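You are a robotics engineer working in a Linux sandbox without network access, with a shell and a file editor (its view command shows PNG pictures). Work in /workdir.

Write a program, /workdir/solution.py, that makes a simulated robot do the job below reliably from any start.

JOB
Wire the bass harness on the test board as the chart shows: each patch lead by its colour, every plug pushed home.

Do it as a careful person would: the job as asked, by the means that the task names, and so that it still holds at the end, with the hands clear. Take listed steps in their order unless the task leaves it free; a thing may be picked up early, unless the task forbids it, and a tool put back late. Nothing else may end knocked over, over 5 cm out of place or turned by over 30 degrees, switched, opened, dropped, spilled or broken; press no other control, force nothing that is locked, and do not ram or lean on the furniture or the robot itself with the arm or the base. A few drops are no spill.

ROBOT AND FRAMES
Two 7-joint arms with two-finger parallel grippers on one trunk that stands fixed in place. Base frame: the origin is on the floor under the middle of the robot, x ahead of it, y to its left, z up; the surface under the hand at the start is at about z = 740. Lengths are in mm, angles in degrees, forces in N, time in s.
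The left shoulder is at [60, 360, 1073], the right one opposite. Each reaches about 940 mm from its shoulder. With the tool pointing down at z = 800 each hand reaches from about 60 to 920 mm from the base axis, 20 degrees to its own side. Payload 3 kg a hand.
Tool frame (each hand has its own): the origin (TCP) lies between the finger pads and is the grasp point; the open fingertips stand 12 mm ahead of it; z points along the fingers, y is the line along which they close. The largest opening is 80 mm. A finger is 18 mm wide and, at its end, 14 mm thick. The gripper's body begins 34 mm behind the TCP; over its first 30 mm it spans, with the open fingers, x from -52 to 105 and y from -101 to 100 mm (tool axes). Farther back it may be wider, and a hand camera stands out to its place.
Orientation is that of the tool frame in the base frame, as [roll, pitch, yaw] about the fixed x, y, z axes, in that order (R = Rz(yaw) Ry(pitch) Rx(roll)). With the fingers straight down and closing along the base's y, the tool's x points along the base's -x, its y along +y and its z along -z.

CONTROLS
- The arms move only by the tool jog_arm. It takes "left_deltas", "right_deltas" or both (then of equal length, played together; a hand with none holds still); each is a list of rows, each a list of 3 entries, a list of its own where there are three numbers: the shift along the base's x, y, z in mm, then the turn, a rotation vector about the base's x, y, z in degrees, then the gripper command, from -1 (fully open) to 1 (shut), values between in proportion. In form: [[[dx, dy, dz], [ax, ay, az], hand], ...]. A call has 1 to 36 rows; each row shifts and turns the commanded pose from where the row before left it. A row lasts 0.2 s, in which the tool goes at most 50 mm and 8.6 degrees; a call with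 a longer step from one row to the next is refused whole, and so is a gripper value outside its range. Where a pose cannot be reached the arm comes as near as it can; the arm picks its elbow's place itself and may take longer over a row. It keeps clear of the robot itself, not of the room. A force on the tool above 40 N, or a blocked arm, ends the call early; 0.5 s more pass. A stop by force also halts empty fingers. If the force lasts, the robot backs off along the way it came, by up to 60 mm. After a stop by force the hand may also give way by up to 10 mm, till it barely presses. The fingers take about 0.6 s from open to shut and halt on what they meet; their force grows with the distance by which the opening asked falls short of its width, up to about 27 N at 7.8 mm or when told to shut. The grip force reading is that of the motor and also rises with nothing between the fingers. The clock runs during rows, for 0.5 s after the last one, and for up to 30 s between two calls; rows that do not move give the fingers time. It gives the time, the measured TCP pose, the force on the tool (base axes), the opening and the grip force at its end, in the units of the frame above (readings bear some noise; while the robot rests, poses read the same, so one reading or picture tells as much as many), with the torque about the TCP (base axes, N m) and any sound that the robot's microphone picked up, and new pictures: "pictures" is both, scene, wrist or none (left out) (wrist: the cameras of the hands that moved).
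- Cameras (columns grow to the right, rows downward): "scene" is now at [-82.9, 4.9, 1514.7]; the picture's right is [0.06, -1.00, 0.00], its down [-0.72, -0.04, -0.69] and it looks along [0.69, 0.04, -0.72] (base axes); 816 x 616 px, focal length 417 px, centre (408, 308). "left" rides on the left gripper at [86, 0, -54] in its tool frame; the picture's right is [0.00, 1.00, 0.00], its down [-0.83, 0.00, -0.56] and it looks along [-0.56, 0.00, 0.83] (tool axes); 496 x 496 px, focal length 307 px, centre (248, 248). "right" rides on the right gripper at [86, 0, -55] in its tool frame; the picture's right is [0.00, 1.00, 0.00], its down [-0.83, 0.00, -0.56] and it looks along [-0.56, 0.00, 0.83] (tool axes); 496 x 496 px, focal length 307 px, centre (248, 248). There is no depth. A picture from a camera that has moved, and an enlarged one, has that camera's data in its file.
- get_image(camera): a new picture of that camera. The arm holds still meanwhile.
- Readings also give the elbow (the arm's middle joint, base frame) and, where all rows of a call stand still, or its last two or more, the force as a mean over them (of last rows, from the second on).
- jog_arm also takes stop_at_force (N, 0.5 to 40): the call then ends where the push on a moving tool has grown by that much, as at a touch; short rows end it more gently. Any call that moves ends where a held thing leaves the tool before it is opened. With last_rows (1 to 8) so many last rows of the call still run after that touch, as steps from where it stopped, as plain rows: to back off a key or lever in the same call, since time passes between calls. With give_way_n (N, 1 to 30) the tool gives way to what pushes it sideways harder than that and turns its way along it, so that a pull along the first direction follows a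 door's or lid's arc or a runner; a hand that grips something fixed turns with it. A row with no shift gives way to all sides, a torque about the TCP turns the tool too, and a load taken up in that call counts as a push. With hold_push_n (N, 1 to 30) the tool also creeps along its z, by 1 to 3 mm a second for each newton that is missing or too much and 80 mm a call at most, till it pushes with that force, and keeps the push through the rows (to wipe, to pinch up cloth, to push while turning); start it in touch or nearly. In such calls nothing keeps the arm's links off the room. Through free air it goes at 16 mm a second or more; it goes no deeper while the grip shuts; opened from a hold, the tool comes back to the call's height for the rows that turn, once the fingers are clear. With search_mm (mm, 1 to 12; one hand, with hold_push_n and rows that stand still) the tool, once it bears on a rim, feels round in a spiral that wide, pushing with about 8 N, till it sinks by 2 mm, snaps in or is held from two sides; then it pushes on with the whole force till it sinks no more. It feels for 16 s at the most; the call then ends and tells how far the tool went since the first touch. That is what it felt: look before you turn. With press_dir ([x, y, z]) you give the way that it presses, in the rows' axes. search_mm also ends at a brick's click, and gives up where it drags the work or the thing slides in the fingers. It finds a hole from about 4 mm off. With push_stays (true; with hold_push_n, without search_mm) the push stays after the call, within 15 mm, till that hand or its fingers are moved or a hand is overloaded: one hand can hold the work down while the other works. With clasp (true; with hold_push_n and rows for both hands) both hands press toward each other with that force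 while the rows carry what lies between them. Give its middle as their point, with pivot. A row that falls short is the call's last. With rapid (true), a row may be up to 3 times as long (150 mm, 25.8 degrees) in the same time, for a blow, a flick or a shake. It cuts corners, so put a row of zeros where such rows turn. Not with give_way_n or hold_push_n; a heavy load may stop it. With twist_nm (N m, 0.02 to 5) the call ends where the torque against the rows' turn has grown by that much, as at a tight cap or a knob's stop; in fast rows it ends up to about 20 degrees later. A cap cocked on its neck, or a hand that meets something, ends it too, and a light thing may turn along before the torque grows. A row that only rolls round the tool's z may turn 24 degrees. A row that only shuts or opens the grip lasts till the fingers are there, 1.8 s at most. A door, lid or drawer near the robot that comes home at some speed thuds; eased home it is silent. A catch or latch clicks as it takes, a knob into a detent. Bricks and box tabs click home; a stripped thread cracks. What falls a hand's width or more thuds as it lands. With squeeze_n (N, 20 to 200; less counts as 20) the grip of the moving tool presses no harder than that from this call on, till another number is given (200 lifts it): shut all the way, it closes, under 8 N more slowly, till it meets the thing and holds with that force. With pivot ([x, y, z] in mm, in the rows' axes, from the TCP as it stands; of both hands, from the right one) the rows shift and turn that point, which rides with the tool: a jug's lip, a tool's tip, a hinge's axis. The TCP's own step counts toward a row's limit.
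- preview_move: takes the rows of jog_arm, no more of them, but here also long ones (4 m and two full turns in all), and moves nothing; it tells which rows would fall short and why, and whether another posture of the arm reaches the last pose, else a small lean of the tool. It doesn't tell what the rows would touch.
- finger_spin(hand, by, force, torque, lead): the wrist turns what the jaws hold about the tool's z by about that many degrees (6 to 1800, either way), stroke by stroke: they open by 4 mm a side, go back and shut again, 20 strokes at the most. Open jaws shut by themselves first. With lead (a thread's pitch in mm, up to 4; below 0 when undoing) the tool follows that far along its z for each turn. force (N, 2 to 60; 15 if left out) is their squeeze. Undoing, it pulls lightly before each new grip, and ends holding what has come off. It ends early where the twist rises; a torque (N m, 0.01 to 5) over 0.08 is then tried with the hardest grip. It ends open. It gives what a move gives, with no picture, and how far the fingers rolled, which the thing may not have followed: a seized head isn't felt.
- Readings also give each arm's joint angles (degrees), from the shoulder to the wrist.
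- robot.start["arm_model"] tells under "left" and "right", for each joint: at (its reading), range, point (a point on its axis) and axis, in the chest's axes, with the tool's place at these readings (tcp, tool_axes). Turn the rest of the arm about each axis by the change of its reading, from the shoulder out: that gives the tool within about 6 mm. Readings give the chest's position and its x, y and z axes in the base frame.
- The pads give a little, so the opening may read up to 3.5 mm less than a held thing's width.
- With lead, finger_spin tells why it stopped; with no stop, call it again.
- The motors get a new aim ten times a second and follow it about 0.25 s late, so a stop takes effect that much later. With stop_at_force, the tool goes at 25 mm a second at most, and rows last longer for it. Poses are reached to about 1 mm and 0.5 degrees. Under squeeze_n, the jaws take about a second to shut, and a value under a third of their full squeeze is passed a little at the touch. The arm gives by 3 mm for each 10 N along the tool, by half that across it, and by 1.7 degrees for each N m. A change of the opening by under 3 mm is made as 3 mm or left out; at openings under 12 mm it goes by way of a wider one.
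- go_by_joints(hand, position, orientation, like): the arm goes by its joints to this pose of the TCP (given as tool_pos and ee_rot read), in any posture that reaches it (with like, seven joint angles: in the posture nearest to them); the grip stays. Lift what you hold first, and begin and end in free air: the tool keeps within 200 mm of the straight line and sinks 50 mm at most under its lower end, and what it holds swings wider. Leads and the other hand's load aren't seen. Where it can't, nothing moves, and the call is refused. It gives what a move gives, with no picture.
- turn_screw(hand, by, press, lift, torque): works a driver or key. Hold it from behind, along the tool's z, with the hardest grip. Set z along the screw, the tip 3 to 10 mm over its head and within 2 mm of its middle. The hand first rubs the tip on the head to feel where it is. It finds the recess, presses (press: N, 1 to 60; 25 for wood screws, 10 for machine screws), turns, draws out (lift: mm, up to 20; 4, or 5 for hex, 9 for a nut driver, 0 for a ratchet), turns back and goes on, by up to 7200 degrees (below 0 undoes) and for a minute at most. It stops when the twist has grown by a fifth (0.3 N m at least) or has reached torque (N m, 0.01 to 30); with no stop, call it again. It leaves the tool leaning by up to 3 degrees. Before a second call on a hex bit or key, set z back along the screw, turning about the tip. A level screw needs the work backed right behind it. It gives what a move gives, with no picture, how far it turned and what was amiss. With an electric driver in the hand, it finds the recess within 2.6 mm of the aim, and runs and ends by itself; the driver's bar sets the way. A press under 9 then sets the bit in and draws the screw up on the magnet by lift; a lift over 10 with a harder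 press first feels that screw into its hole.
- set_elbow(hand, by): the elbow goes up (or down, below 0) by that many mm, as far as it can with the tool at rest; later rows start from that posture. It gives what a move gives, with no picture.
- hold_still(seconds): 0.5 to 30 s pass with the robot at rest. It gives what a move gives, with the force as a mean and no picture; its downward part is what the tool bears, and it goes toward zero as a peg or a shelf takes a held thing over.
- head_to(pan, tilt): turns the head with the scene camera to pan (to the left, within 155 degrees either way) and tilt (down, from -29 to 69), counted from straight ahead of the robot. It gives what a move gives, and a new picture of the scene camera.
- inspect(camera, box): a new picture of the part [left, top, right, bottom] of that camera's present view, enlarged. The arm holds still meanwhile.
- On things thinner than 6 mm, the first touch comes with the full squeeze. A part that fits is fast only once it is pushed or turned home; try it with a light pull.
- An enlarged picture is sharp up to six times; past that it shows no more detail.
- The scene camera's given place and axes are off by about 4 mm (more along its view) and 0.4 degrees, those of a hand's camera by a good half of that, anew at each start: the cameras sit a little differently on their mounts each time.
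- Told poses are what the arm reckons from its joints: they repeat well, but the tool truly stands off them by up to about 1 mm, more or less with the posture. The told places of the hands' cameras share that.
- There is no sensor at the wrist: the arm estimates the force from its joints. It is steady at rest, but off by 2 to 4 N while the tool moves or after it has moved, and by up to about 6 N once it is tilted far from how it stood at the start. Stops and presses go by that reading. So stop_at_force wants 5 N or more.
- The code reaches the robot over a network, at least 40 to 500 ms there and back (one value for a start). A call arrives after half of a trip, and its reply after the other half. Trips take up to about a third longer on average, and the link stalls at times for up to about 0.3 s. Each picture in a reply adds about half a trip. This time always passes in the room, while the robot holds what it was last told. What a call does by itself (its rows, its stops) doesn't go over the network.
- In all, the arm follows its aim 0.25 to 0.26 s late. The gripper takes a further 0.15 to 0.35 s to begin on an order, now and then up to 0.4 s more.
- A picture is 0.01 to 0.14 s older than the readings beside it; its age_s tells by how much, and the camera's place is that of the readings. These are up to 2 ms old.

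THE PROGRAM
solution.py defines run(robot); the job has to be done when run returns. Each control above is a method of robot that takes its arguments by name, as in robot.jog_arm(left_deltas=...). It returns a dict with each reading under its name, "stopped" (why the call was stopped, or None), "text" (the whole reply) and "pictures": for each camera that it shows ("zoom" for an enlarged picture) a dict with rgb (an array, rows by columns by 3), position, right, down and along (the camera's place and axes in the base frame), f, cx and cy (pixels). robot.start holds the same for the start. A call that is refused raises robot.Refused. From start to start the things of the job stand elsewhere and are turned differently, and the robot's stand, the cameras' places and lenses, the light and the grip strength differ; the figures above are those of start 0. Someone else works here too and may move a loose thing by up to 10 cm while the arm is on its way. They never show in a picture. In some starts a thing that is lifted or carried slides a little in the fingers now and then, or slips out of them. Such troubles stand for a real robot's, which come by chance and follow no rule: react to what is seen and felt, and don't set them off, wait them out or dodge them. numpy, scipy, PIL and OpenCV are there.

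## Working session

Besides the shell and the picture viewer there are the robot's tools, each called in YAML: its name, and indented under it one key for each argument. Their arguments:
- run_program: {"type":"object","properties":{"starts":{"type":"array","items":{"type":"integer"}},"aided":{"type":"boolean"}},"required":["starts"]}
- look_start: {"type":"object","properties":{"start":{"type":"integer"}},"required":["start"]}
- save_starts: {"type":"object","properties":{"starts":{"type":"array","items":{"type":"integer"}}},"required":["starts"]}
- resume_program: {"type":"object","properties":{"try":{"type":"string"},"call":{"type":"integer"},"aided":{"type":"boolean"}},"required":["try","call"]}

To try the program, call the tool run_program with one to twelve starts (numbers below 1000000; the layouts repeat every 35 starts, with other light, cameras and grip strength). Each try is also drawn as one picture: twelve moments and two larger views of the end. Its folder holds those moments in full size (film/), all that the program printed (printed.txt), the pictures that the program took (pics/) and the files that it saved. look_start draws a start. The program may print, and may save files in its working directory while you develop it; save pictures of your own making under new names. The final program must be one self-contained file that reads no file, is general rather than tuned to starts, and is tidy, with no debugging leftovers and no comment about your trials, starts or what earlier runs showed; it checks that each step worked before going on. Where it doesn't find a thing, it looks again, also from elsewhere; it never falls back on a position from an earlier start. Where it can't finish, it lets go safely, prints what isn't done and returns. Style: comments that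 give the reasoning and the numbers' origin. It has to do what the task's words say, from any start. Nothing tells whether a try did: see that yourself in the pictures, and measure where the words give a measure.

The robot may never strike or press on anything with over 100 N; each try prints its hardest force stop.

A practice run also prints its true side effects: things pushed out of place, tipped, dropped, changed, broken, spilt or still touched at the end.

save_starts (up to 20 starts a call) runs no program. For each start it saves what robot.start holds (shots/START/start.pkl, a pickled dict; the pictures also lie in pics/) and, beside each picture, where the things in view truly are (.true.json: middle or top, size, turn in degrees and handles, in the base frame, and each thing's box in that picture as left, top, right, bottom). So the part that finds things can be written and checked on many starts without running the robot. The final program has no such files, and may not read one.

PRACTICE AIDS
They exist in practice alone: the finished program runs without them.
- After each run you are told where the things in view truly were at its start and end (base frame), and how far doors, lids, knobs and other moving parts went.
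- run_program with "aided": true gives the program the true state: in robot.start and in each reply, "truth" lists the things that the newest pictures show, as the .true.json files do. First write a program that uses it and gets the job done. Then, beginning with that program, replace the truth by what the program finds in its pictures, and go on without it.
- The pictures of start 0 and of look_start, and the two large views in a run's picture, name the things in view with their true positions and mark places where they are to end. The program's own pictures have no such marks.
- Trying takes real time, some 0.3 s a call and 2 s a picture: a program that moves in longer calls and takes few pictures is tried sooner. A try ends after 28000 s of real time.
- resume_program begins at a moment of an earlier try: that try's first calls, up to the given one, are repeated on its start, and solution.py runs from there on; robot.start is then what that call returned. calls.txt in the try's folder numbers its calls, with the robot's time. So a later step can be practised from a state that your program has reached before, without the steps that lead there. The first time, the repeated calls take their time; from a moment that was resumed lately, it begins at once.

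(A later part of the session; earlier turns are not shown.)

```bash
cd /workdir && cat src/p3_leads.py src/p4_close.py
```

```text
# ==== Finding the leads =========================================================================

@dataclass
class Plug:
    place: np.ndarray                           # middle of the barrel
    yaw: float                                  # where the pin points
    score: float = 0.0

    def at(self, ahead):
        return self.place + np.multiply.outer(ahead, heading(self.yaw))


@dataclass
class Lead:
    plugs: list = field(default_factory=list)
    cord: np.ndarray = field(default_factory=lambda: np.zeros((0, 3)))      # points of its middle line
    run: np.ndarray = field(default_factory=lambda: np.zeros(0))            # their way to the nearer of these plugs
    gaps: np.ndarray = field(default_factory=lambda: np.zeros((0, 3)))      # where something covers it

    def course(self, k):
        """The cord's direction at its point k, toward the nearer plug."""
        near = np.linalg.norm(self.cord - self.cord[k], axis=1) < 10
        offsets = self.cord[near] - self.cord[near].mean(0)
        line = np.linalg.svd(offsets)[2][0]
        return -line if (offsets @ line) @ self.run[near] > 0 else line

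    def points(self):
        """Points along all of the lead."""
        return np.vstack([self.cord] + [plug.at(np.arange(-24.0, 27, 3)) for plug in self.plugs])


class TopView:
    """A picture laid out on a level plane at 1 mm a pixel, with a map for each colour that is
    near 1 on that lead and near 0 elsewhere."""

    def __init__(self, view, box, z=TABLE + 4, blocks=()):
        self.view = view
        self.grid = level_grid(*box, z)
        self.valid = view.sees(self.grid)
        log = cv2.GaussianBlur(log_of(view.sample(self.grid)), (0, 0), 0.7)
        if self.valid.any():
            log -= np.median(log[self.valid], 0)        # most of it is the grey table
        self.light = log.mean(-1)
        self.maps = {colour: self.narrow(tint, 0.0) for colour, tint in tints(log).items()}
        # White stands out in all three channels from the table near by, which may lie in shade.
        pale = log.min(-1)
        nearby = cv2.medianBlur(np.clip(np.where(self.valid, pale, 0) * 100 + 160, 0, 255).astype(np.uint8), 41)
        self.maps["white"] = self.narrow(pale, (nearby.astype(np.float32) - 160) / 100) / 0.4
        # The blocks on the board have white print and a green battery.
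        beside = view.sample(self.grid, view.uncovered(blocks)) > 0.99
        for colour in ("white", "green"):
            self.maps[colour] *= beside

    def narrow(self, image, floor):
        """Keeps what rises over the floor and is narrower than 19 mm: plugs and cords, but not
        furniture or patches of light."""
        broad = cv2.morphologyEx(np.where(self.valid, image, np.float32(9)), cv2.MORPH_OPEN, disc(19))
        return np.where(self.valid, np.maximum(image - np.maximum(broad, floor), 0), 0)

    def value(self, image, points):
        """A map's value where these points of space appear in it."""
        camera, sight = self.view.place, np.asarray(points, float) - self.view.place
        on_plane = camera + sight * (self.grid[0, 0, 2] - camera[2]) / np.minimum(sight[..., 2:], -1e-3)
        return read(image, (on_plane - self.grid[0, 0])[..., 1::-1])

    def holds(self, points):
        """Whether all these points lie well inside the plane's part that was laid out."""
        return ((points > self.grid[8, 8]) & (points < self.grid[-9, -9]))[:, :2].all()

    def others(self, colour):
        return np.maximum.reduce([self.maps[other] for other in COLOURS if other != colour])

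    def plugs(self, colour):
        """Up to two plugs: a filled barrel with bare flanks and a black boot behind it."""
        image = self.maps[colour]
        solid = cv2.GaussianBlur(cv2.morphologyEx(image, cv2.MORPH_OPEN, disc(7)), (0, 0), 2)
        peaks = np.argwhere((solid >= cv2.dilate(solid, disc(11))) & (solid > 0.2))
        peaks = sorted(map(tuple, peaks), key=lambda peak: -solid[peak])[:14]
        found = []
        for peak in peaks:
            level = float(solid[peak])
            plug = Plug(self.grid[peak], 0.0)
            for shifts, yaws in ((np.arange(-12, 13, 2.0), np.arange(-180, 180, 10.0)),
                                 (np.arange(-2, 2.1, 0.5), np.arange(-8, 9, 2.0))):
                plug = self.best_plug(image, level, plug.place, shifts, plug.yaw + yaws)
            plug.score *= min(1.0, 0.5 + level)
            found.append(plug)
        plugs = []
        for plug in sorted(found, key=lambda plug: -plug.score):
            apart = all(np.linalg.norm(plug.at(np.array([-9.0, 0, 9]))[:, None] - other.at(np.array([-9.0, 0, 9])),
                                       axis=-1).min() > 8 for other in plugs)
            if plug.score > 0.8 and apart and len(plugs) < 2 and self.holds(plug.at(np.array([-21.0, 0, 12]))):
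                plugs.append(plug)
        return plugs

    def best_plug(self, image, level, place, shifts, yaws):
        ahead, aside = heading(yaws)[:, None, None, None], heading(yaws + 90)[:, None, None, None]
        place = np.array([*place[:2], self.grid[0, 0, 2]])
        places = place + shifts[:, None, None] * ahead + shifts[:, None] / 3 * aside

        def patch(image, along, across):
            along, across = (a.reshape(-1, 1) for a in np.meshgrid(along, across))
            return self.value(image, places[..., None, :] + (along * ahead + across * aside)[:, :, None])

        def filled(along, across):
            return np.clip(patch(image, along, across) / level, 0, 1).mean(-1)

        barrel = np.arange(-12, 13, 3.0)
        around = patch(self.light, (16, 19, 22), (-9, 9)).mean(-1), patch(self.light, (-16, -19, -22), (-9, 9)).mean(-1)
        boot = np.clip(np.maximum(*around) - patch(self.light, (-17, -18.5, -20), (-1, 1)).mean(-1), 0, 0.8) / 0.8
        score = (0.7 * filled(barrel, (-4, -2, 0, 2, 4)) - 0.5 * filled(barrel, (-8.5, 8.5))
                 - 0.2 * filled((17, 19), (-3, 0, 3)) + 0.3 * boot + 0.15 * filled((-27, -30, -33), (0,)))
        k = np.unravel_index(score.argmax(), score.shape)
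        return Plug(places[k], float(wrap(yaws[k[0]])), float(score[k]))

    def cord_points(self, colour, plugs):
        """Points 2 mm apart on the ridges of a colour's map, outside the plugs."""
        image = cv2.GaussianBlur(self.maps[colour], (0, 0), 0.8)
        level = np.mean([self.value(image, plug.place) for plug in plugs]) if plugs else 1.0
        points = self.grid[(image > max(0.16, 0.27 * level)) & (image > 0.8 * cv2.dilate(image, disc(5)))]
        for plug in plugs:
            points = points[np.linalg.norm((points[:, None] - plug.at(np.arange(-12.0, 27, 2)))[..., :2], axis=-1).min(1) > 9]
        if len(points) == 0:
            return points
        tree = spatial.cKDTree(points)
        points = np.array([points[near].mean(0) for near in tree.query_ball_point(points, 2.9)])
        return points[np.unique(np.rint(points / 2), axis=0, return_index=True)[1]]

    def lead(self, colour, more=()):
        """A lead's plugs and the cord that hangs together with them. With `more` top views from
        other places, the cord's height is measured; without, it is taken to lie on the table."""
        plugs = self.plugs(colour)
        points = self.cord_points(colour, plugs)
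        if more and len(points):
            points = self.raise_cord(colour, points, more)
        return follow_cord(plugs, points)

    def raise_cord(self, colour, points, more):
        """Slides each point along its line of sight to where the other views show the cord too."""
        heights = TABLE + CORD_R + np.arange(0.0, 112, 2)
        sight = points - self.view.place
        tries = self.view.place + sight[:, None] * ((heights - self.view.place[2]) / sight[:, 2:])[..., None]
        own = np.maximum(self.value(self.maps[colour], points), 0.2)[:, None]
        match = np.mean([np.where(top.view.sees(tries), np.minimum(top.value(top.maps[colour], tries) / own, 1.2), 0.4)
                         for top in more], 0)
        match = np.array([match[near].mean(0) for near in spatial.cKDTree(points).query_ball_point(points, 6)])
        best = (match - 0.002 * (heights - TABLE)).argmax(1)    # in doubt, the lower
        return tries[np.arange(len(points)), best]

    def lying_on(self, colour, lead, other, other_lead):
        """At how many places the other lead interrupts this one."""
        if len(lead.gaps) == 0 or len(other_lead.points()) == 0:
            return 0
        near = spatial.cKDTree(other_lead.points()[:, :2]).query(lead.gaps[:, :2])[0] < 7
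        shown = self.value(self.maps[other], lead.gaps) > self.value(self.maps[colour], lead.gaps)
        return int((near & shown).sum())


def follow_cord(plugs, points):
    """Walks from the plugs' boots along the points. It may jump 20 mm, which takes it under a
    plug or cord that lies across, but jumps cost extra, so it doesn't cut across the loop."""
    if not plugs or len(points) < 3:
        return Lead(plugs)
    nodes = np.vstack([plug.at(-BARREL_HALF - BOOT) for plug in plugs] + [points])
    a, b = spatial.cKDTree(nodes).query_pairs(20, output_type="ndarray").T
    step = np.linalg.norm(nodes[a] - nodes[b], axis=1)
    cost = sparse.csr_matrix((step + 0.3 * np.maximum(step - 4, 0) ** 2 + 1e-3, (a, b)), (len(nodes),) * 2)
    paid, before, _ = sparse.csgraph.dijkstra(cost, False, range(len(plugs)), True, min_only=True)
    run, gaps = np.where(np.isfinite(paid), 0.0, np.inf), []
    for node in np.argsort(paid):
        if before[node] >= 0:
            jump = np.linalg.norm(nodes[node] - nodes[before[node]])
            run[node] = run[before[node]] + jump
            if jump > 4.5 and before[node] >= len(plugs):
                gaps.append((nodes[node] + nodes[before[node]]) / 2)
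    keep = (run > 0) & (run < CORD_LONG)
    return Lead(plugs, nodes[keep], run[keep], np.reshape(gaps, (-1, 3)))


# ==== Close measurements with a hand camera =====================================================

def climb(score, start, steps, reach=3, rounds=4):
    """Coarse-to-fine grid search. `score` rates many rows of parameters at once."""
    best = np.asarray(start, float)
    offsets = np.array(list(itertools.product(range(-reach, reach + 1), repeat=len(best))))
    for k in range(rounds):
        tries = best + offsets * np.asarray(steps) / 2.5 ** k
        rating = score(tries, 2.5 ** -k)
        best = tries[rating.argmax()]
    return best, float(rating.max())


def contrast(bright, dark, full=0.6):
    """Near 1 where `bright` is at least `full` (a logarithm) over `dark`."""
    return np.tanh((bright - dark) / full)


def camera_error(view, pose, width):
    """Where the camera truly sits, less its told place (tool axes), or None. It is told some
    3 mm wrong, but the dark finger pads are where the robot says, so three edges of each pad
    fix it: the tip, the joint with the pale finger, and the far rear edge."""
    along = np.linspace(0.2, 0.8, 5)[:, None]
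    edges, outward = [], []
    for side in (-1, 1):
        inner, outer = side * (width / 2 + 1), side * (width / 2 + PAD_THICK)
        for a, b, out in (([PAD_X, inner, PAD_TIP], [PAD_X, outer, PAD_TIP], [0, 0, 1]),
                          ([PAD_X, outer, PAD_TIP], [PAD_X, outer, PAD_REAR], [0, side, 0]),
                          ([-PAD_X, inner, PAD_REAR], [-PAD_X, outer, PAD_REAR], [0, 0, -1])):
            edges.append(a + along * np.subtract(b, a))
            outward.append(np.tile(out, (len(along), 1)))
    edges, outward = np.vstack(edges), np.vstack(outward)
    grey = log_of(cv2.GaussianBlur(view.rgb.mean(-1), (0, 0), 1.0))

    def score(errors, scale):
        points, gap = edges - errors[:, None], max(1.2 * scale, 0.35) * outward
        return contrast(view.sample(on_tool(pose, points + gap), grey),
                        view.sample(on_tool(pose, points - gap), grey), 1.0).mean(1)

    error, rating = climb(score, np.zeros(3), np.full(3, 1.2), reach=7)
    return error if rating > 0.3 else None


def find_ring(view, board, place, spread):
    """The middle of a socket's ring near this place, and the ring's radius, both as they would
    be in the plane of the board's face; or None."""
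    plane = board.axes()[1:]
    turn = np.radians(np.arange(0, 360, 10))
    circle = np.stack([np.cos(turn), np.sin(turn)], -1) @ plane
    grey = cv2.GaussianBlur(view.rgb.mean(-1), (0, 0), 1.0)
    log = log_of(grey)

    def around(tries, image, share, more):
        return view.sample(place + (tries[:, :2] @ plane)[:, None] + (share * tries[:, 2, None, None] + more) * circle, image)

    def likeness(tries, scale):
        rim = contrast(around(tries, log, 1, -1.2 * scale), around(tries, log, 1, 1.2 * scale), 1.0)
        return (0.8 * rim + 0.2 * contrast(around(tries, log, 0.75, 0), around(tries, log, 0, 0.8))).mean(1)

    def sharpness(tries, scale):                # on plain values, as logarithms shift a blurred edge
        gap = max(0.4 * scale, 0.15)
        return (around(tries, grey, 1, -gap) - around(tries, grey, 1, gap)).mean(1)

    rough, rating = climb(likeness, [0, 0, RING_R], [spread / 8, spread / 8, 0.1], reach=8, rounds=2)
    best, _ = climb(sharpness, rough, [0.15, 0.15, 0.15], reach=4)
    return (place + best[:2] @ plane, best[2]) if rating > 0.5 else None


def plug_map(view, colour):
    """A picture in which this colour of plug stands about 1 over black things."""
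    log = log_of(cv2.GaussianBlur(view.rgb, (0, 0), 1.0))
    return log.mean(-1) / 1.6 if colour == "white" else tints(log)[colour]


def barrel_shift(view, colour, plug, low, high):
    """How far a plug lies ahead of where it is thought to be (between low and high), or None if
    it isn't there. Seen from above or behind, the step from the barrel to the black boot tells."""
    image, shifts = plug_map(view, colour), np.arange(low, high, 0.25)

    def level(steps):
        return view.sample(plug.at(shifts[:, None] + steps - BARREL_HALF) + [0, 0, BOOT_R - 0.5], image).mean(1)

    boot = level(-np.arange(0.5, 4, 0.5))
    best = (level(np.arange(0.5, 4, 0.5)) - boot).argmax()
    DEBUG(None, "shift", colour, shifts[best], int((level(np.arange(1.0, 18)) - boot)[best] * 100))
    return shifts[best] if (level(np.arange(1.0, 18)) - boot)[best] > 0.4 else None


def find_held_plug(view, pose, colour):
    """The middle of the barrel between the fingers and how far its pin points upward; or None.
    The barrel hides the pin, but three arcs fix the plug: the rear rim against the pads (its
    size gives the distance), the foot of the black boot, and the front rim."""
    image = plug_map(view, colour)
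    # Each arc: place along the plug, radius, angles from the top, +1 if the plug's colour is inside.
    arcs = ((1 - BARREL_HALF, RIM_R, np.r_[-105:-64:5, 65:106:5], 1),
            (-BARREL_HALF, BOOT_R, np.r_[-85:86:10], -1),
            (BARREL_HALF - 1, RIM_R, np.r_[-45:46:5], 1))
    along, radius, turn, inside = (np.concatenate([np.broadcast_to(arc[k], arc[2].shape) for arc in arcs])[:, None]
                                   for k in range(4))
    forward, left, up = heading(pose[3]), heading(pose[3] + 90), np.array([0, 0, 1.0])
    start = on_tool(pose, [0, 0, 9]) - (BARREL_HALF - 1) * forward
    sight = (start - view.place) / np.linalg.norm(start - view.place)
    ways = np.array([np.cross(sight, left), sight, left])

    def plug(tries):
        """The rear face's middle and the plug's axis, from steps across and along the sight."""
        tilt = np.radians(tries[..., :1])
        return start + tries[..., 1:] @ ways[:tries.shape[-1] - 1], np.cos(tilt) * forward + np.sin(tilt) * up

    def score(tries, gap):
        rear, axis = plug(tries[:, None])
        middle = rear + (along + BARREL_HALF) * axis
        out = np.sin(np.radians(turn)) * left + np.cos(np.radians(turn)) * np.cross(axis, left)
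        return contrast(view.sample(middle + (radius - inside * gap) * out, image),
                        view.sample(middle + (radius + inside * gap) * out, image)).mean(1)

    rough, _ = climb(lambda tries, scale: score(tries, 0.7), np.zeros(3), [1.8, 0.7, 0.8], reach=9, rounds=1)
    best, rating = climb(lambda tries, scale: score(tries, max(0.4 * scale, 0.15)), np.r_[rough, 0], [1.0, 0.3, 1.5, 0.3])
    rear, axis = plug(best)
    DEBUG(None, "fit", best, rating)
    return (rear + BARREL_HALF * axis, float(best[0])) if rating > 0.4 else None
```

```bash
cd /workdir && cat src/p5_arm.py src/debug.py
```

```text
# ==== One arm ===================================================================================

def pose_of(place, yaw=0.0, pitch=0.0, roll=0.0):
    """Poses are six numbers: the TCP's place, then the angles that tool_axes takes."""
    return np.array([*place, yaw, pitch, roll], float)


def moved(pose, shift):
    return pose + np.r_[shift, 0, 0, 0]


def raised(pose, by):
    return moved(pose, [0, 0, by])


def on_tool(pose, points):
    """Base coordinates of points given in the tool frame."""
    return pose[:3] + np.asarray(points, float) @ tool_axes(*pose[3:]).T


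def tip_drop(pitch):
    """How far the lowest edge of the fingertips lies under the TCP."""
    return FINGER_END * np.cos(np.radians(pitch)) + FINGER_HALF * abs(np.sin(np.radians(pitch)))


def lattice(x0, x1, y0, y1, z0, z1, step):
    axes = [np.linspace(a, b, int((b - a) // step) + 2) for a, b in ((x0, x1), (y0, y1), (z0, z1))]
    return np.stack(np.meshgrid(*axes), -1).reshape(-1, 3)


BODY_POINTS = np.vstack([lattice(*part, 22 if part[4] > -200 else 60) for part in HAND_PARTS])


def finger_points(opening):
    rings = [finger_corners(opening, side).reshape(3, 8, 3) for side in (-1, 1)]
    return np.vstack([(ring[k] + share * (ring[k + 1] - ring[k]))
                      for ring in rings for k in (0, 1) for share in (0, 0.5, 1)])


class Arm:
    """The robot's rows are steps from the pose last commanded, so this class keeps that pose."""

    def __init__(self, robot, hand):
        self.robot, self.hand = robot, hand
        self.side = 1 if hand == "left" else -1
        self.shoulder = np.array([60.0, 360.0 * self.side, 1073.0])     # task description
        self.home = pose_of([400, 515 * self.side, 1060])   # leaves the table in the head camera's view
        self.reply = robot.start
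        self.aim = np.zeros(6)
        self.aim = self.pose()
        self.opening = 80.0
        self.camera_error = None                # true place of its camera less the told one, tool axes
        self.set_down_at = self.aim             # where what it holds goes if a step fails

    # ---- readings
    def pose(self):
        axes = Rotation.from_euler("xyz", self.reply[self.hand + "_ee_rot"], degrees=True).as_matrix()
        yaw, roll, pitch = Rotation.from_matrix(axes @ np.diag([-1.0, 1, -1])).as_euler("ZXY", degrees=True)
        return pose_of(self.reply[self.hand + "_tool_pos"], self.aim[3] + wrap(yaw - self.aim[3]), -pitch, roll)

    def width(self):
        return self.reply[self.hand + "_grip_width"]

    def force(self):
        return np.array(self.reply.get(self.hand + "_mean force", self.reply[self.hand + "_force"]), float)

    def parked(self):
        return abs(self.aim - self.home).max() < 3

    def holds(self):
        """Shut fingers read 0 when empty; the pads give, so the 4 mm cord reads about 2."""
        return self.opening == 0 and self.width() > 0.7

    def heard(self, sound):
        return any(line.startswith("heard") and sound in line for line in self.reply["text"].splitlines())

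    # ---- reach
    def slack(self, pose):
        """How much reach is left at a pose; negative if it can't be taken. The wrist's middle
        lies 207 mm behind the TCP and 88 mm aside, and gets 715 mm from the shoulder at most
        (arm_model). The last joint turns 119 degrees outward and 209 inward."""
        axes = tool_axes(*pose[3:])
        flange = pose[:3] - 207 * axes[:, 2] - self.shoulder
        out = flange - axes[:, 2] * (flange @ axes[:, 2])
        out /= np.linalg.norm(out)
        twist = np.degrees(np.arctan2(-out @ axes[:, 1], -out @ axes[:, 0]))
        expected = pose[3] - np.degrees(np.arctan2(flange[1], flange[0]))
        twist = self.side * (expected + wrap(twist - expected))
        return min(705 - np.linalg.norm(flange - 88 * out), 3 * (107 - twist), 3 * (twist + 195))

    # ---- moving
    def jog(self, rows, **options):
        options.setdefault("pictures", "none")
        self.reply = self.robot.jog_arm(**{self.hand + "_deltas": rows}, **options)
        if self.reply["stopped"]:
            DEBUG(None, "stop", options.get("stop_at_force"), len(rows), self.reply["stopped"][15:75], self.reply["stopped"][75:135])
            self.aim = self.pose()
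        return self.reply["stopped"]

    def rows_to(self, pose, step):
        """Rows for a straight move of at most `step` mm and 8 degrees each."""
        start, way = self.aim, pose - self.aim
        count = int(max(np.linalg.norm(way[:3]) / step, abs(way[3:]).sum() / 8)) + 1
        rows = []
        for k in range(count):
            a, b = start + way * k / count, start + way * (k + 1) / count
            turn = Rotation.from_matrix(tool_axes(*b[3:]) @ tool_axes(*a[3:]).T).as_rotvec(degrees=True)
            rows.append([(b - a)[:3].tolist(), turn.tolist(), 1 - self.opening / 40])
        self.aim = pose.copy()
        return rows

    def still(self, count):
        return [[[0, 0, 0], [0, 0, 0], 1 - self.opening / 40]] * count

    def move(self, *poses, step=40.0, rest=1, **options):
        """Goes through the poses; returns why it was stopped, or None."""
        rows = [row for pose in poses for row in self.rows_to(pose, step)] + self.still(rest)
        for k in range(0, len(rows), 36):
            if self.jog(rows[k:k + 36], **options):
                return self.reply["stopped"]
        return None

    def go(self, *poses, **options):
        """A move through free air, which has to arrive."""
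        stopped = self.move(*poses, **options)
        if stopped:
            raise Failed(f"the {self.hand} arm was stopped: {stopped}")
        if np.linalg.norm((self.pose() - self.aim)[:3]) > 6:
            self.jog(self.still(4))             # it may just be late
            if np.linalg.norm((self.pose() - self.aim)[:3]) > 6:
                DEBUG(None, "short", self.aim, self.pose(), self.force(), self.reply[self.hand + "_joint angles"])
                self.aim = self.pose()
                raise Failed(f"the {self.hand} arm didn't reach its aim")

    def settle(self, pose):
        """The joints stick a little, so the arm stops up to 1 mm off its aim. Aiming past the
        pose by most of the miss halves that."""
        for _ in range(3):
            miss = pose - self.pose()
            if abs(miss[1:3]).max() < 0.35 and abs(miss[3:]).max() < 0.6:
                break
            self.go(self.aim + 0.7 * miss, rest=1)

    def grip(self, opening):
        self.opening, self.set_down_at = opening, self.aim
        self.jog(self.still(5))

    # ---- looking
    def view(self, picture, hidden=()):
        pose = self.pose()
        shift = 0.0 if self.camera_error is None else tool_axes(*pose[3:]) @ self.camera_error
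        return View(picture, shift, [*hidden, *self.own_parts()])

    def own_parts(self):
        """The fingers and the hand's body, with a margin, as they cover the hand's picture."""
        pose, width = self.pose(), self.width()
        fingers = [np.vstack([finger_corners(width + more, side) + [0, 0, 1.5] for more in (-3, 5)]) for side in (-1, 1)]
        return [on_tool(pose, part) for part in fingers + [corners(-24, 34, -101, 101, -40, -31)]]

    def look(self, hidden=()):
        return self.view(self.robot.get_image(camera=self.hand)["pictures"][self.hand], hidden)

    def zoom(self, points, hidden=()):
        """An enlarged picture that holds these points. The camera's data come from the task
        description, which is close enough to choose the part."""
        pose = self.pose()
        right, down, along = np.array([[0, 1, 0], [-0.83, 0, -0.56], [-0.56, 0, 0.83]]) @ tool_axes(*pose[3:]).T
        whole = View(dict(rgb=np.zeros((496, 496, 3)), position=on_tool(pose, [86, 0, -54]),
                          right=right, down=down, along=along, f=307, cx=248, cy=248))
        reply = self.robot.inspect(camera=self.hand, box=zoom_box(whole, points))
        return self.view(reply["pictures"]["zoom"], hidden)


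def zoom_box(view, points):
    """A box of the picture's own shape round these points; six times is as sharp as it gets."""
    size = np.array(view.rgb.shape[1::-1])
    pixels = np.clip(view.project(points).reshape(-1, 2), 0, size)
    half = size / 2 * np.clip(((np.ptp(pixels, axis=0) + 12) / size).max(), 1 / 6, 1)
    middle = np.clip((pixels.min(0) + pixels.max(0)) / 2, half, size - half)
    return [int(a) for a in np.rint(np.r_[middle - half, middle + half])]


import pickle as _pk
_N=[0]
def DEBUG(job,*a,**k):
    f=lambda x:(np.round(x,1).tolist() if isinstance(x,(np.ndarray,float,np.floating)) else (x[:60] if isinstance(x,str) else x))
    _N[0]+=1
    with open('log.txt','a') as o: print(_N[0],'t%d'%max(m.reply['t'] for m in job.arms) if job else '  ',*[f(x) for x in a],file=o)
    if 'top' in k:
        top=k['top'];im=top.view.sample(top.grid)[...,::-1];im=im*(110/np.median(im[top.valid]));im[~top.valid]*=.4
        im=np.ascontiguousarray(np.clip(im,0,255).astype(np.uint8)[::-1,::-1]);o=top.grid[-1,-1];cam=top.view.place
        def px(p):
            p=cam+(p-cam)*(o[2]-cam[2])/(p[2]-cam[2]);return (int(round(o[1]-p[1])),int(round(o[0]-p[0])))
        if 'lead' in k:
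            L=k['lead']
            for p in L.cord: cv2.circle(im,px(p),0,(255,0,255) if p[2]<TABLE+7 else (0,255,255),-1)
            for g in L.gaps: cv2.circle(im,px(g),5,(0,255,255),1)
            for p in L.plugs: cv2.arrowedLine(im,px(p.at(14.)),px(p.at(44.)),(0,255,255),1,tipLength=.3)
            if 'k' in k:
                for p in footprint(a[2],a[3])[::3]: cv2.circle(im,px(p),0,(0,0,0),-1)
        cv2.imwrite('d%03d_%s.png'%(_N[0],a[0].split()[0]),im)
    if 'view' in k:
        m=k['arm'];v=k['view']
        _pk.dump(dict(rgb=v.rgb.astype(np.uint8),position=v.place,right=v.axes[0],down=v.axes[1],along=v.axes[2],f=v.f,cx=v.centre[0]+.5,cy=v.centre[1]+.5,pose=m.pose(),width=m.width(),colour=k['colour'],args=a,board=(job.board.x,job.board.y,job.board.yaw)),open('h%03d_%s.pkl'%(_N[0],a[0]),'wb'))
```

```bash
cd /workdir && sed -n 1,330p src/p6_job.py
```

```text
# ==== The job ===================================================================================

PITCH = 15.0        # lean of the hand that holds a plug: its body then clears the board's blocks
GRIP_BACK = 3.0     # the fingers stand this far behind the barrel's middle, to keep off the socket
PLUG_OPEN = 23.0    # opening that fits between plugs 36 mm apart
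PLUG_U = -96.0      # where plugs are laid out: room for the hand to turn, the loop still on the table


def box_round(points, margin):
    low, high = np.min(points, 0) - margin, np.max(points, 0) + margin
    return low[0], high[0], low[1], high[1]


def footprint(pose, opening, along=FINGER_HALF + 1.5):
    """Points on the table that the fingers sweep as they shut."""
    across = opening / 2 + FINGER_THICK + 1
    a, b = (x.reshape(-1, 1) for x in np.meshgrid(np.arange(-along, along + 0.1, 1.5), np.arange(-across, across, 1.5)))
    return on_tool(pose, [0, 0, FINGER_END - 3]) + a * heading(pose[3]) + b * heading(pose[3] + 90)


class Job:
    def __init__(self, robot):
        self.robot = robot
        self.arms = [Arm(robot, hand) for hand in HANDS]
        self.board = self.chart = self.wiring = None
        self.scene_error = np.zeros(3)          # of the head camera, from the board seen by both kinds
        self.whole = None                       # that camera's last whole picture
        self.leads = {}                         # colour: the lead as last seen
        self.clutter = {}                       # colour: points of it that the head camera saw
        self.laid = {}                          # colour: where its loose plugs lie ready
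        self.seated = set()                     # sockets with their plug home
        self.proud = {}                         # socket: how far its plug stands off from home
        self.sockets = {}                       # (hand, socket): its place as that hand measured it

    # ---- getting about ---------------------------------------------------------------------

    def room(self, pose, opening):
        """How far the hand stays from the board and the chart, and its body from the table."""
        body = on_tool(pose, BODY_POINTS)
        fingers = clearance(on_tool(pose, finger_points(opening)), self.board, self.chart).min()
        return min(fingers + 3, clearance(body, self.board, self.chart).min(), body[:, 2].min() - TABLE - 8)

    def travel(self, arm, pose, **options):
        """Up, over and down, no higher than it takes to clear everything; the other arm is parked."""
        for other in self.arms:
            if other is not arm:
                self.park(other)
        self.fly(arm, pose, **options)

    def fly(self, arm, pose, lowest=TABLE + 85, **options):
        for height in np.arange(lowest, TABLE + 400, 45):
            a, b = (raised(end, max(height - end[2], 0)) for end in (arm.aim, pose))
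            if self.chart is None or all(self.room(a + share * (b - a), arm.opening) > 10 for share in np.linspace(0, 1, 14)):
                break
        arm.go(a, b, pose, **options)

    def park(self, arm):
        if not arm.parked():
            self.fly(arm, arm.home)

    def viewpoint(self, target, height, turn=0.0, arms=None):
        """An arm and a pose from which its camera looks down on the target from this height, as
        steeply as the reach allows, with the target clear of the fingers."""
        choices = []
        for arm, slant, yaw in itertools.product(arms or self.arms, (5, 15, 25, 35, 45), (0, -30, 30, -60, 60)):
            pose = pose_of([0, 0, 0], turn + yaw, slant - 26)
            camera = [*target[:2], TABLE + height] - height * np.tan(np.radians(slant)) * heading(pose[3])
            pose[:3] = camera - on_tool(pose, [86, 0, -54])
            slack = arm.slack(pose)
            if slack > 35 and self.room(pose, 80) > 45:
                choices.append((slant + abs(yaw) / 4 - slack / 60, len(choices), arm, pose))
        if not choices:
            raise Failed("no hand can look there")
        return min(choices)[2:]

    def covers(self):
        """What hides the table from a camera, or would be taken for a loose plug."""
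        return [chart_corners(self.chart)] + [
            self.board.to_base(corners(-39, 0, SOCKET_V[k] - 8, SOCKET_V[k] + 8, SOCKET_UP - 7, SOCKET_UP + 7))
            for k in self.seated]

    def top_view(self, view, box, z=TABLE + 4):
        return TopView(view, box, z, block_corners(self.board))

    # ---- first look ------------------------------------------------------------------------

    def scene(self, points=None, hidden=()):
        """The head camera's picture, or an enlarged part of it that holds these points."""
        if points is None:
            self.whole = View(self.robot.get_image(camera="scene")["pictures"]["scene"], self.scene_error)
            return self.whole
        picture = self.robot.inspect(camera="scene", box=zoom_box(self.whole, points))["pictures"]["zoom"]
        return View(picture, self.scene_error, hidden)

    def prepare(self):
        for arm in self.arms:
            self.park(arm)
        for pan, tilt in ((None, None), (0, 44), (-12, 40), (12, 48)):
            if pan is not None:
                self.robot.head_to(pan=pan, tilt=tilt)
            self.scene()
            self.board = find_board(self.scene(corners(520, 820, -440, 380, TABLE, TABLE + 80)))
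            chart = self.board and find_chart(self.whole, self.board)
            if chart:
                view = self.scene(chart_corners(chart))
                self.chart = find_chart(view, self.board, chart) or chart
                self.wiring = read_chart(view, self.chart)
            if self.wiring:
                break
        else:
            raise Failed("the board or its chart can't be made out")
        # The hands measure the board's two ends; that also tells how far the head camera errs.
        seen, ends = self.board, []
        for arm, socket in zip(self.arms, (0, 7)):
            self.calibrate(arm)
            ends.append(self.measure_socket(arm, socket, 18))
        row, middle = ends[0] - ends[1], np.mean(ends, 0)
        self.board = Frame(middle[0], middle[1], np.degrees(np.arctan2(-row[0], row[1])))
        self.scene_error = self.board.to_base([0, 0, 0]) - seen.to_base([0, 0, 0])

    def calibrate(self, arm):
        """Looks at the fingertips against the bare table."""
        arm.opening = 50.0
        for v in (70, -20, 150):
            self.travel(arm, pose_of(self.board.to_base([-190, arm.side * v, 85]), 0, -15), rest=2)
            view = arm.zoom(on_tool(arm.pose(), corners(-9, 9, -42, 42, -10, 14)))
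            arm.camera_error = camera_error(view, arm.pose(), arm.width())
            if arm.camera_error is not None:
                return
        raise Failed(f"the {arm.hand} hand's camera doesn't show its fingertips")

    def measure_socket(self, arm, socket, spread=6.0):
        """A socket's place as seen from nearly the pose in which this hand will push the plug
        in, so that the arm's own errors drop out. The ring's size gives its distance."""
        for back, up in ((55, 14), (80, 35)):
            if (arm.hand, socket) not in self.sockets:
                guess = socket_place(self.board, socket)
                arm.opening = 44.0
                self.travel(arm, pose_of(guess - back * heading(self.board.yaw) + [0, 0, up], self.board.yaw, PITCH), rest=2)
                view = arm.zoom(guess + corners(0, 0, -spread - 9, spread + 9, -spread - 9, spread + 9))
                ring = find_ring(view, self.board, guess, spread)
                if ring:
                    self.sockets[arm.hand, socket] = view.place + (ring[0] - view.place) * RING_R / ring[1]
        if (arm.hand, socket) not in self.sockets:
            raise Failed(f"socket {socket + 1} doesn't show")
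        return self.sockets[arm.hand, socket]

    def survey(self):
        """Where all leads lie, by the head camera, one half of the table at a time."""
        for arm in self.arms:
            self.park(arm)
        self.chart = find_chart(self.scene(), self.board) or self.chart
        self.leads = {colour: Lead() for colour in COLOURS}
        self.clutter = {colour: np.zeros((0, 3)) for colour in COLOURS}
        for side in (1, -1):
            area = self.board.to_base(corners(-290, 300, -130 * side, 630 * side, 0, 0))
            top = self.top_view(self.scene(area, self.covers()), box_round(area, 0))
            for colour in COLOURS:
                lead = top.lead(colour)
                self.leads[colour] = max(self.leads[colour], lead, key=lambda l: (len(l.plugs), len(l.cord)))
                self.clutter[colour] = np.vstack([self.clutter[colour], lead.points()])

    def open_sockets(self, colour):
        return [socket for socket in self.wiring[colour] if socket not in self.seated]

    # ---- laying a lead out -----------------------------------------------------------------

    def examine(self, colour, attempt):
        """The lead in space, from three pictures taken above it. Where the head camera didn't
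        find it, it is sought behind the board, which hides that part of the table."""
        lead = self.leads[colour]
        if lead.plugs:
            # Part of the cord may be hidden; it then most likely runs on behind the plugs.
            points = np.vstack([lead.points()] + [plug.at(np.array([-60.0, -130])) for plug in lead.plugs])
            targets = [(points.min(0) + points.max(0)) / 2]
        else:
            targets = [self.board.to_base([u, v, 0]) for u, v in
                       ((70, 230), (70, -230), (70, 0), (-110, 170), (-110, -170), (0, 430), (0, -430))]
        for target in targets:
            try:
                arm, pose = self.viewpoint(target, 330, (0, 1, -1)[attempt % 3] * -50 * np.sign(target[1]))
            except Failed:
                continue
            arm.opening = 80.0
            self.travel(arm, pose, rest=2)
            box = box_round([target], 230)
            top = self.top_view(arm.look(self.covers()), box)
            if top.plugs(colour):
                more = []
                for shift in ((-30, 50), (-30, -50)):
                    arm.go(moved(pose, shift[0] * heading(pose[3]) + shift[1] * heading(pose[3] + 90)), rest=2)
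                    more.append(self.top_view(arm.look(self.covers()), box))
                self.leads[colour] = top.lead(colour, more)
                return top
        raise Failed(f"the {colour} lead is nowhere to be seen")

    def lead_on_top(self, colour, top):
        """Another loose lead that lies across this one and would be dragged along, or None."""
        lead = top.lead(colour)
        for other in COLOURS:
            if other != colour and len(self.open_sockets(other)) == 2:
                other_lead = top.lead(other)
                if top.lying_on(colour, lead, other, other_lead) > top.lying_on(other, other_lead, colour, lead):
                    return other
        return None

    def plan_pinch(self, colour, top, ideal, farthest):
        """The best way to pinch the cord about `ideal` mm from a plug: with the fingers across
        it, only this cord between them, and the hand clear of the board and the chart."""
        lead, others, choices = self.leads[colour], top.others(colour), []
        own = lead.points()
        for k in np.flatnonzero((lead.run > 20) & (lead.run < farthest))[::2]:
            point, course = lead.cord[k], lead.course(k)
            along = np.degrees(np.arctan2(course[1], course[0]))
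            for askew, pitch, opening in itertools.product((0, -22, 22), (0, -18, 18, -32, 32), (22.0, 13.0)):
                cost = (abs(lead.run[k] - ideal) + abs(askew) / 2 + abs(pitch) / 2 + (22 - opening)
                        + 60 * course[2] ** 2)
                choices += [(cost, k, wrap(along + askew + flip), pitch, opening, flip) for flip in (0, 180)]
        best = (np.inf, None)
        for cost, k, yaw, pitch, opening, flip in sorted(choices):
            if cost >= best[0]:
                break
            # The fingertips go 6 mm past the cord, or till they touch what it lies on.
            point = lead.cord[k]
            pose = pose_of(point, yaw, pitch)
            pose[:3] -= (FINGER_END - 3) * tool_axes(*pose[3:])[:, 2]
            on_base = clearance(point - [0, 0, 7], self.board, self.chart) < 4
            floor = TABLE + (BASE[4] if on_base and point[2] > TABLE + BASE[4] - 2 else 0)
            pose[2] = max(point[2] - 6, floor) + tip_drop(pitch)
            arm = max(self.arms, key=lambda arm: arm.slack(pose))
            if arm.slack(pose) < 0:
                continue
            spot = footprint(pose, opening)
            cost += 4 * (top.value(others, spot) > 0.45).sum() + abs(wrap(yaw)) / 40
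            foreign = own[np.linalg.norm(own - point, axis=1) > 13]
            cost += 40 * (spatial.cKDTree(footprint(pose, opening, FINGER_HALF)).query(foreign)[0].min(initial=9) < 1.2)
            if cost >= best[0]:
                continue
            room = min(self.room(raised(pose, up), opening) for up in (3.5, 30, 60, 100))
            cost += 2 * max(14 - room, 0)
            if room > 6 and cost < best[0]:
                best = (cost, (arm, pose, opening, k, flip))
        if best[1] is None:
            raise Failed(f"the {colour} lead's cord can't be reached")
        return best[1]

    def pinch(self, colour, arm, pose, opening, k):
        """Takes the cord, after a last look from just above, as it may have been moved."""
        lead = self.leads[colour]
        arm.opening = opening
        self.travel(arm, raised(pose, 32), rest=2)
        piece = lead.cord[np.linalg.norm(lead.cord - lead.cord[k], axis=1) < 9]
        view = arm.look()
        if view.sees(piece).all():
            top = TopView(view, box_round(piece, 50), lead.cord[k, 2])
            shifts = np.arange(-7, 7.1, 0.5)[:, None] * heading(pose[3] + 90)
            found = top.value(top.maps[colour], piece + shifts[:, None]).mean(1)
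            found = np.convolve(found, np.ones(5) / 5, "same")
            if found.max() < 0.25:
                raise Failed(f"the {colour} cord isn't where it was")
            pose = moved(pose, shifts[(found - 0.01 * np.linalg.norm(shifts, axis=1)).argmax()])
        self.touch_down(arm, pose)
        arm.grip(0.0)
        DEBUG(self, "pinched", arm.width(), arm.pose() - pose)
        if not arm.holds() or arm.width() > 4.8:        # more than one cord
            raise Failed(f"the fingers missed the {colour} cord")

    def touch_down(self, arm, pose):
        """Lowers the open fingers to the pose, or to a light touch on what is under them."""
        arm.go(raised(pose, 9), step=14)
        if arm.move(raised(pose, -1.5), step=1.6, stop_at_force=6) and arm.pose()[2] > pose[2] + 3:
            raise Failed("the fingers came down on something")

    def wanted_slot(self, colour):
        """The v at which a lead is best laid out: near its sockets, but beside the loops that
        the leads before it will make, and beside those of them that have yet to be laid out."""
        places, taken = np.arange(-480.0, 481, 5), []
        for each in COLOURS:
            ends = [SOCKET_V[socket] for socket in self.wiring[each]]
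            cost = abs(places - np.mean(ends)) + sum(1e3 * (abs(places - v) < half) for v, half in taken)
            if each == colour:
                return places[cost.argmin()]
            taken.append((np.mean(ends), np.ptp(ends) / 2 + 85))
            if self.open_sockets(each):
                taken.append((places[cost.argmin()], 115))

    def plan_laying(self, colour, arm, yaws, leg, want, half, beside=()):
        """The poses that lay a hanging lead down on a free strip of table, `half` mm to each side
        of a v near the wanted one, and not on the plugs `beside` it. The hand sinks and draws
        back at once, so the plugs tip over with their pins toward the board."""
        others = self.board.to_local(np.vstack([self.clutter[other] for other in COLOURS if other != colour]
                                               + [plug.at(np.arange(-80.0, 28, 4)) for plug in beside]))
        for other in COLOURS:
            if other != colour and not self.open_sockets(other):
                ends = [SOCKET_V[socket] for socket in self.wiring[other]]
                others = np.vstack([others, lattice(-170, -40, min(ends), max(ends), 0, 0, 15)])
        others = spatial.cKDTree(np.vstack([others[:, :2], [[1e4, 1e4]]]))
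        # The cord leaves a seated plug here, and must stay slack.
        anchors = [self.board.to_base([-2 * BARREL_HALF - BOOT, SOCKET_V[socket], SOCKET_UP])
                   for socket in self.wiring[colour] if socket in self.seated]
        high, choices = leg + 40, []
        # Pins touch first, 11 mm ahead of where the barrels will lie. A long leg needs the
        # deeper table beside the board.
        for u, v in itertools.product((PLUG_U, PLUG_U + 25, 0.0, 60.0), np.arange(-480.0, 481, 5)):
            if (u > -50 and abs(v) < BASE[3] + 75) or u - leg < TABLE_FRONT - 35:
                continue
            strip = lattice(u - min(leg, 120), u + 25, v - half, v + half, 0, 0, 12)[:, :2]
            crowd = max((38 if half else 55) - others.query(strip)[0].min(), 0)
            choices.append((abs(v - want) + abs(u - PLUG_U) + 9 * crowd, u, v))
        for _, u, v in sorted(choices):
            for lean, yaw in itertools.product((0, 15, 30), yaws):
                # A leaning hand reaches farther across; it comes upright as it sinks.
                pitch = lean * (-arm.side * np.sin(np.radians(yaw)) + np.cos(np.radians(yaw)))
                poses = [pose_of(self.board.to_base([u + 11 - back * high, v, max(up * high, 25)]), yaw, pitch * up)
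                         for back, up in ((0, 1), (0.12, 0.83), (0.32, 0.64), (0.57, 0.38), (0.86, 0.1))]
                taut = any(np.linalg.norm(pose[:3] - anchor) > CORD_LONG - leg - 40 for pose in poses for anchor in anchors)
                if not taut and all(arm.slack(pose) > 0 and self.room(pose, 24) > 10 for pose in poses):
                    return poses
        raise Failed(f"there is no room to lay the {colour} lead down")

    def lay_out(self, colour, attempt, waiting=()):
        """Brings a lead's loose plugs to where they can be taken: the whole lead by the middle of
        its cord, or one end alone if the other is home or the two have come to lie too close."""
        self.survey()
        top = self.examine(colour, attempt)
        sockets = self.open_sockets(colour)
        upper = self.lead_on_top(colour, top) if len(sockets) == 2 else None
        if upper and upper not in waiting and attempt < 4:
```

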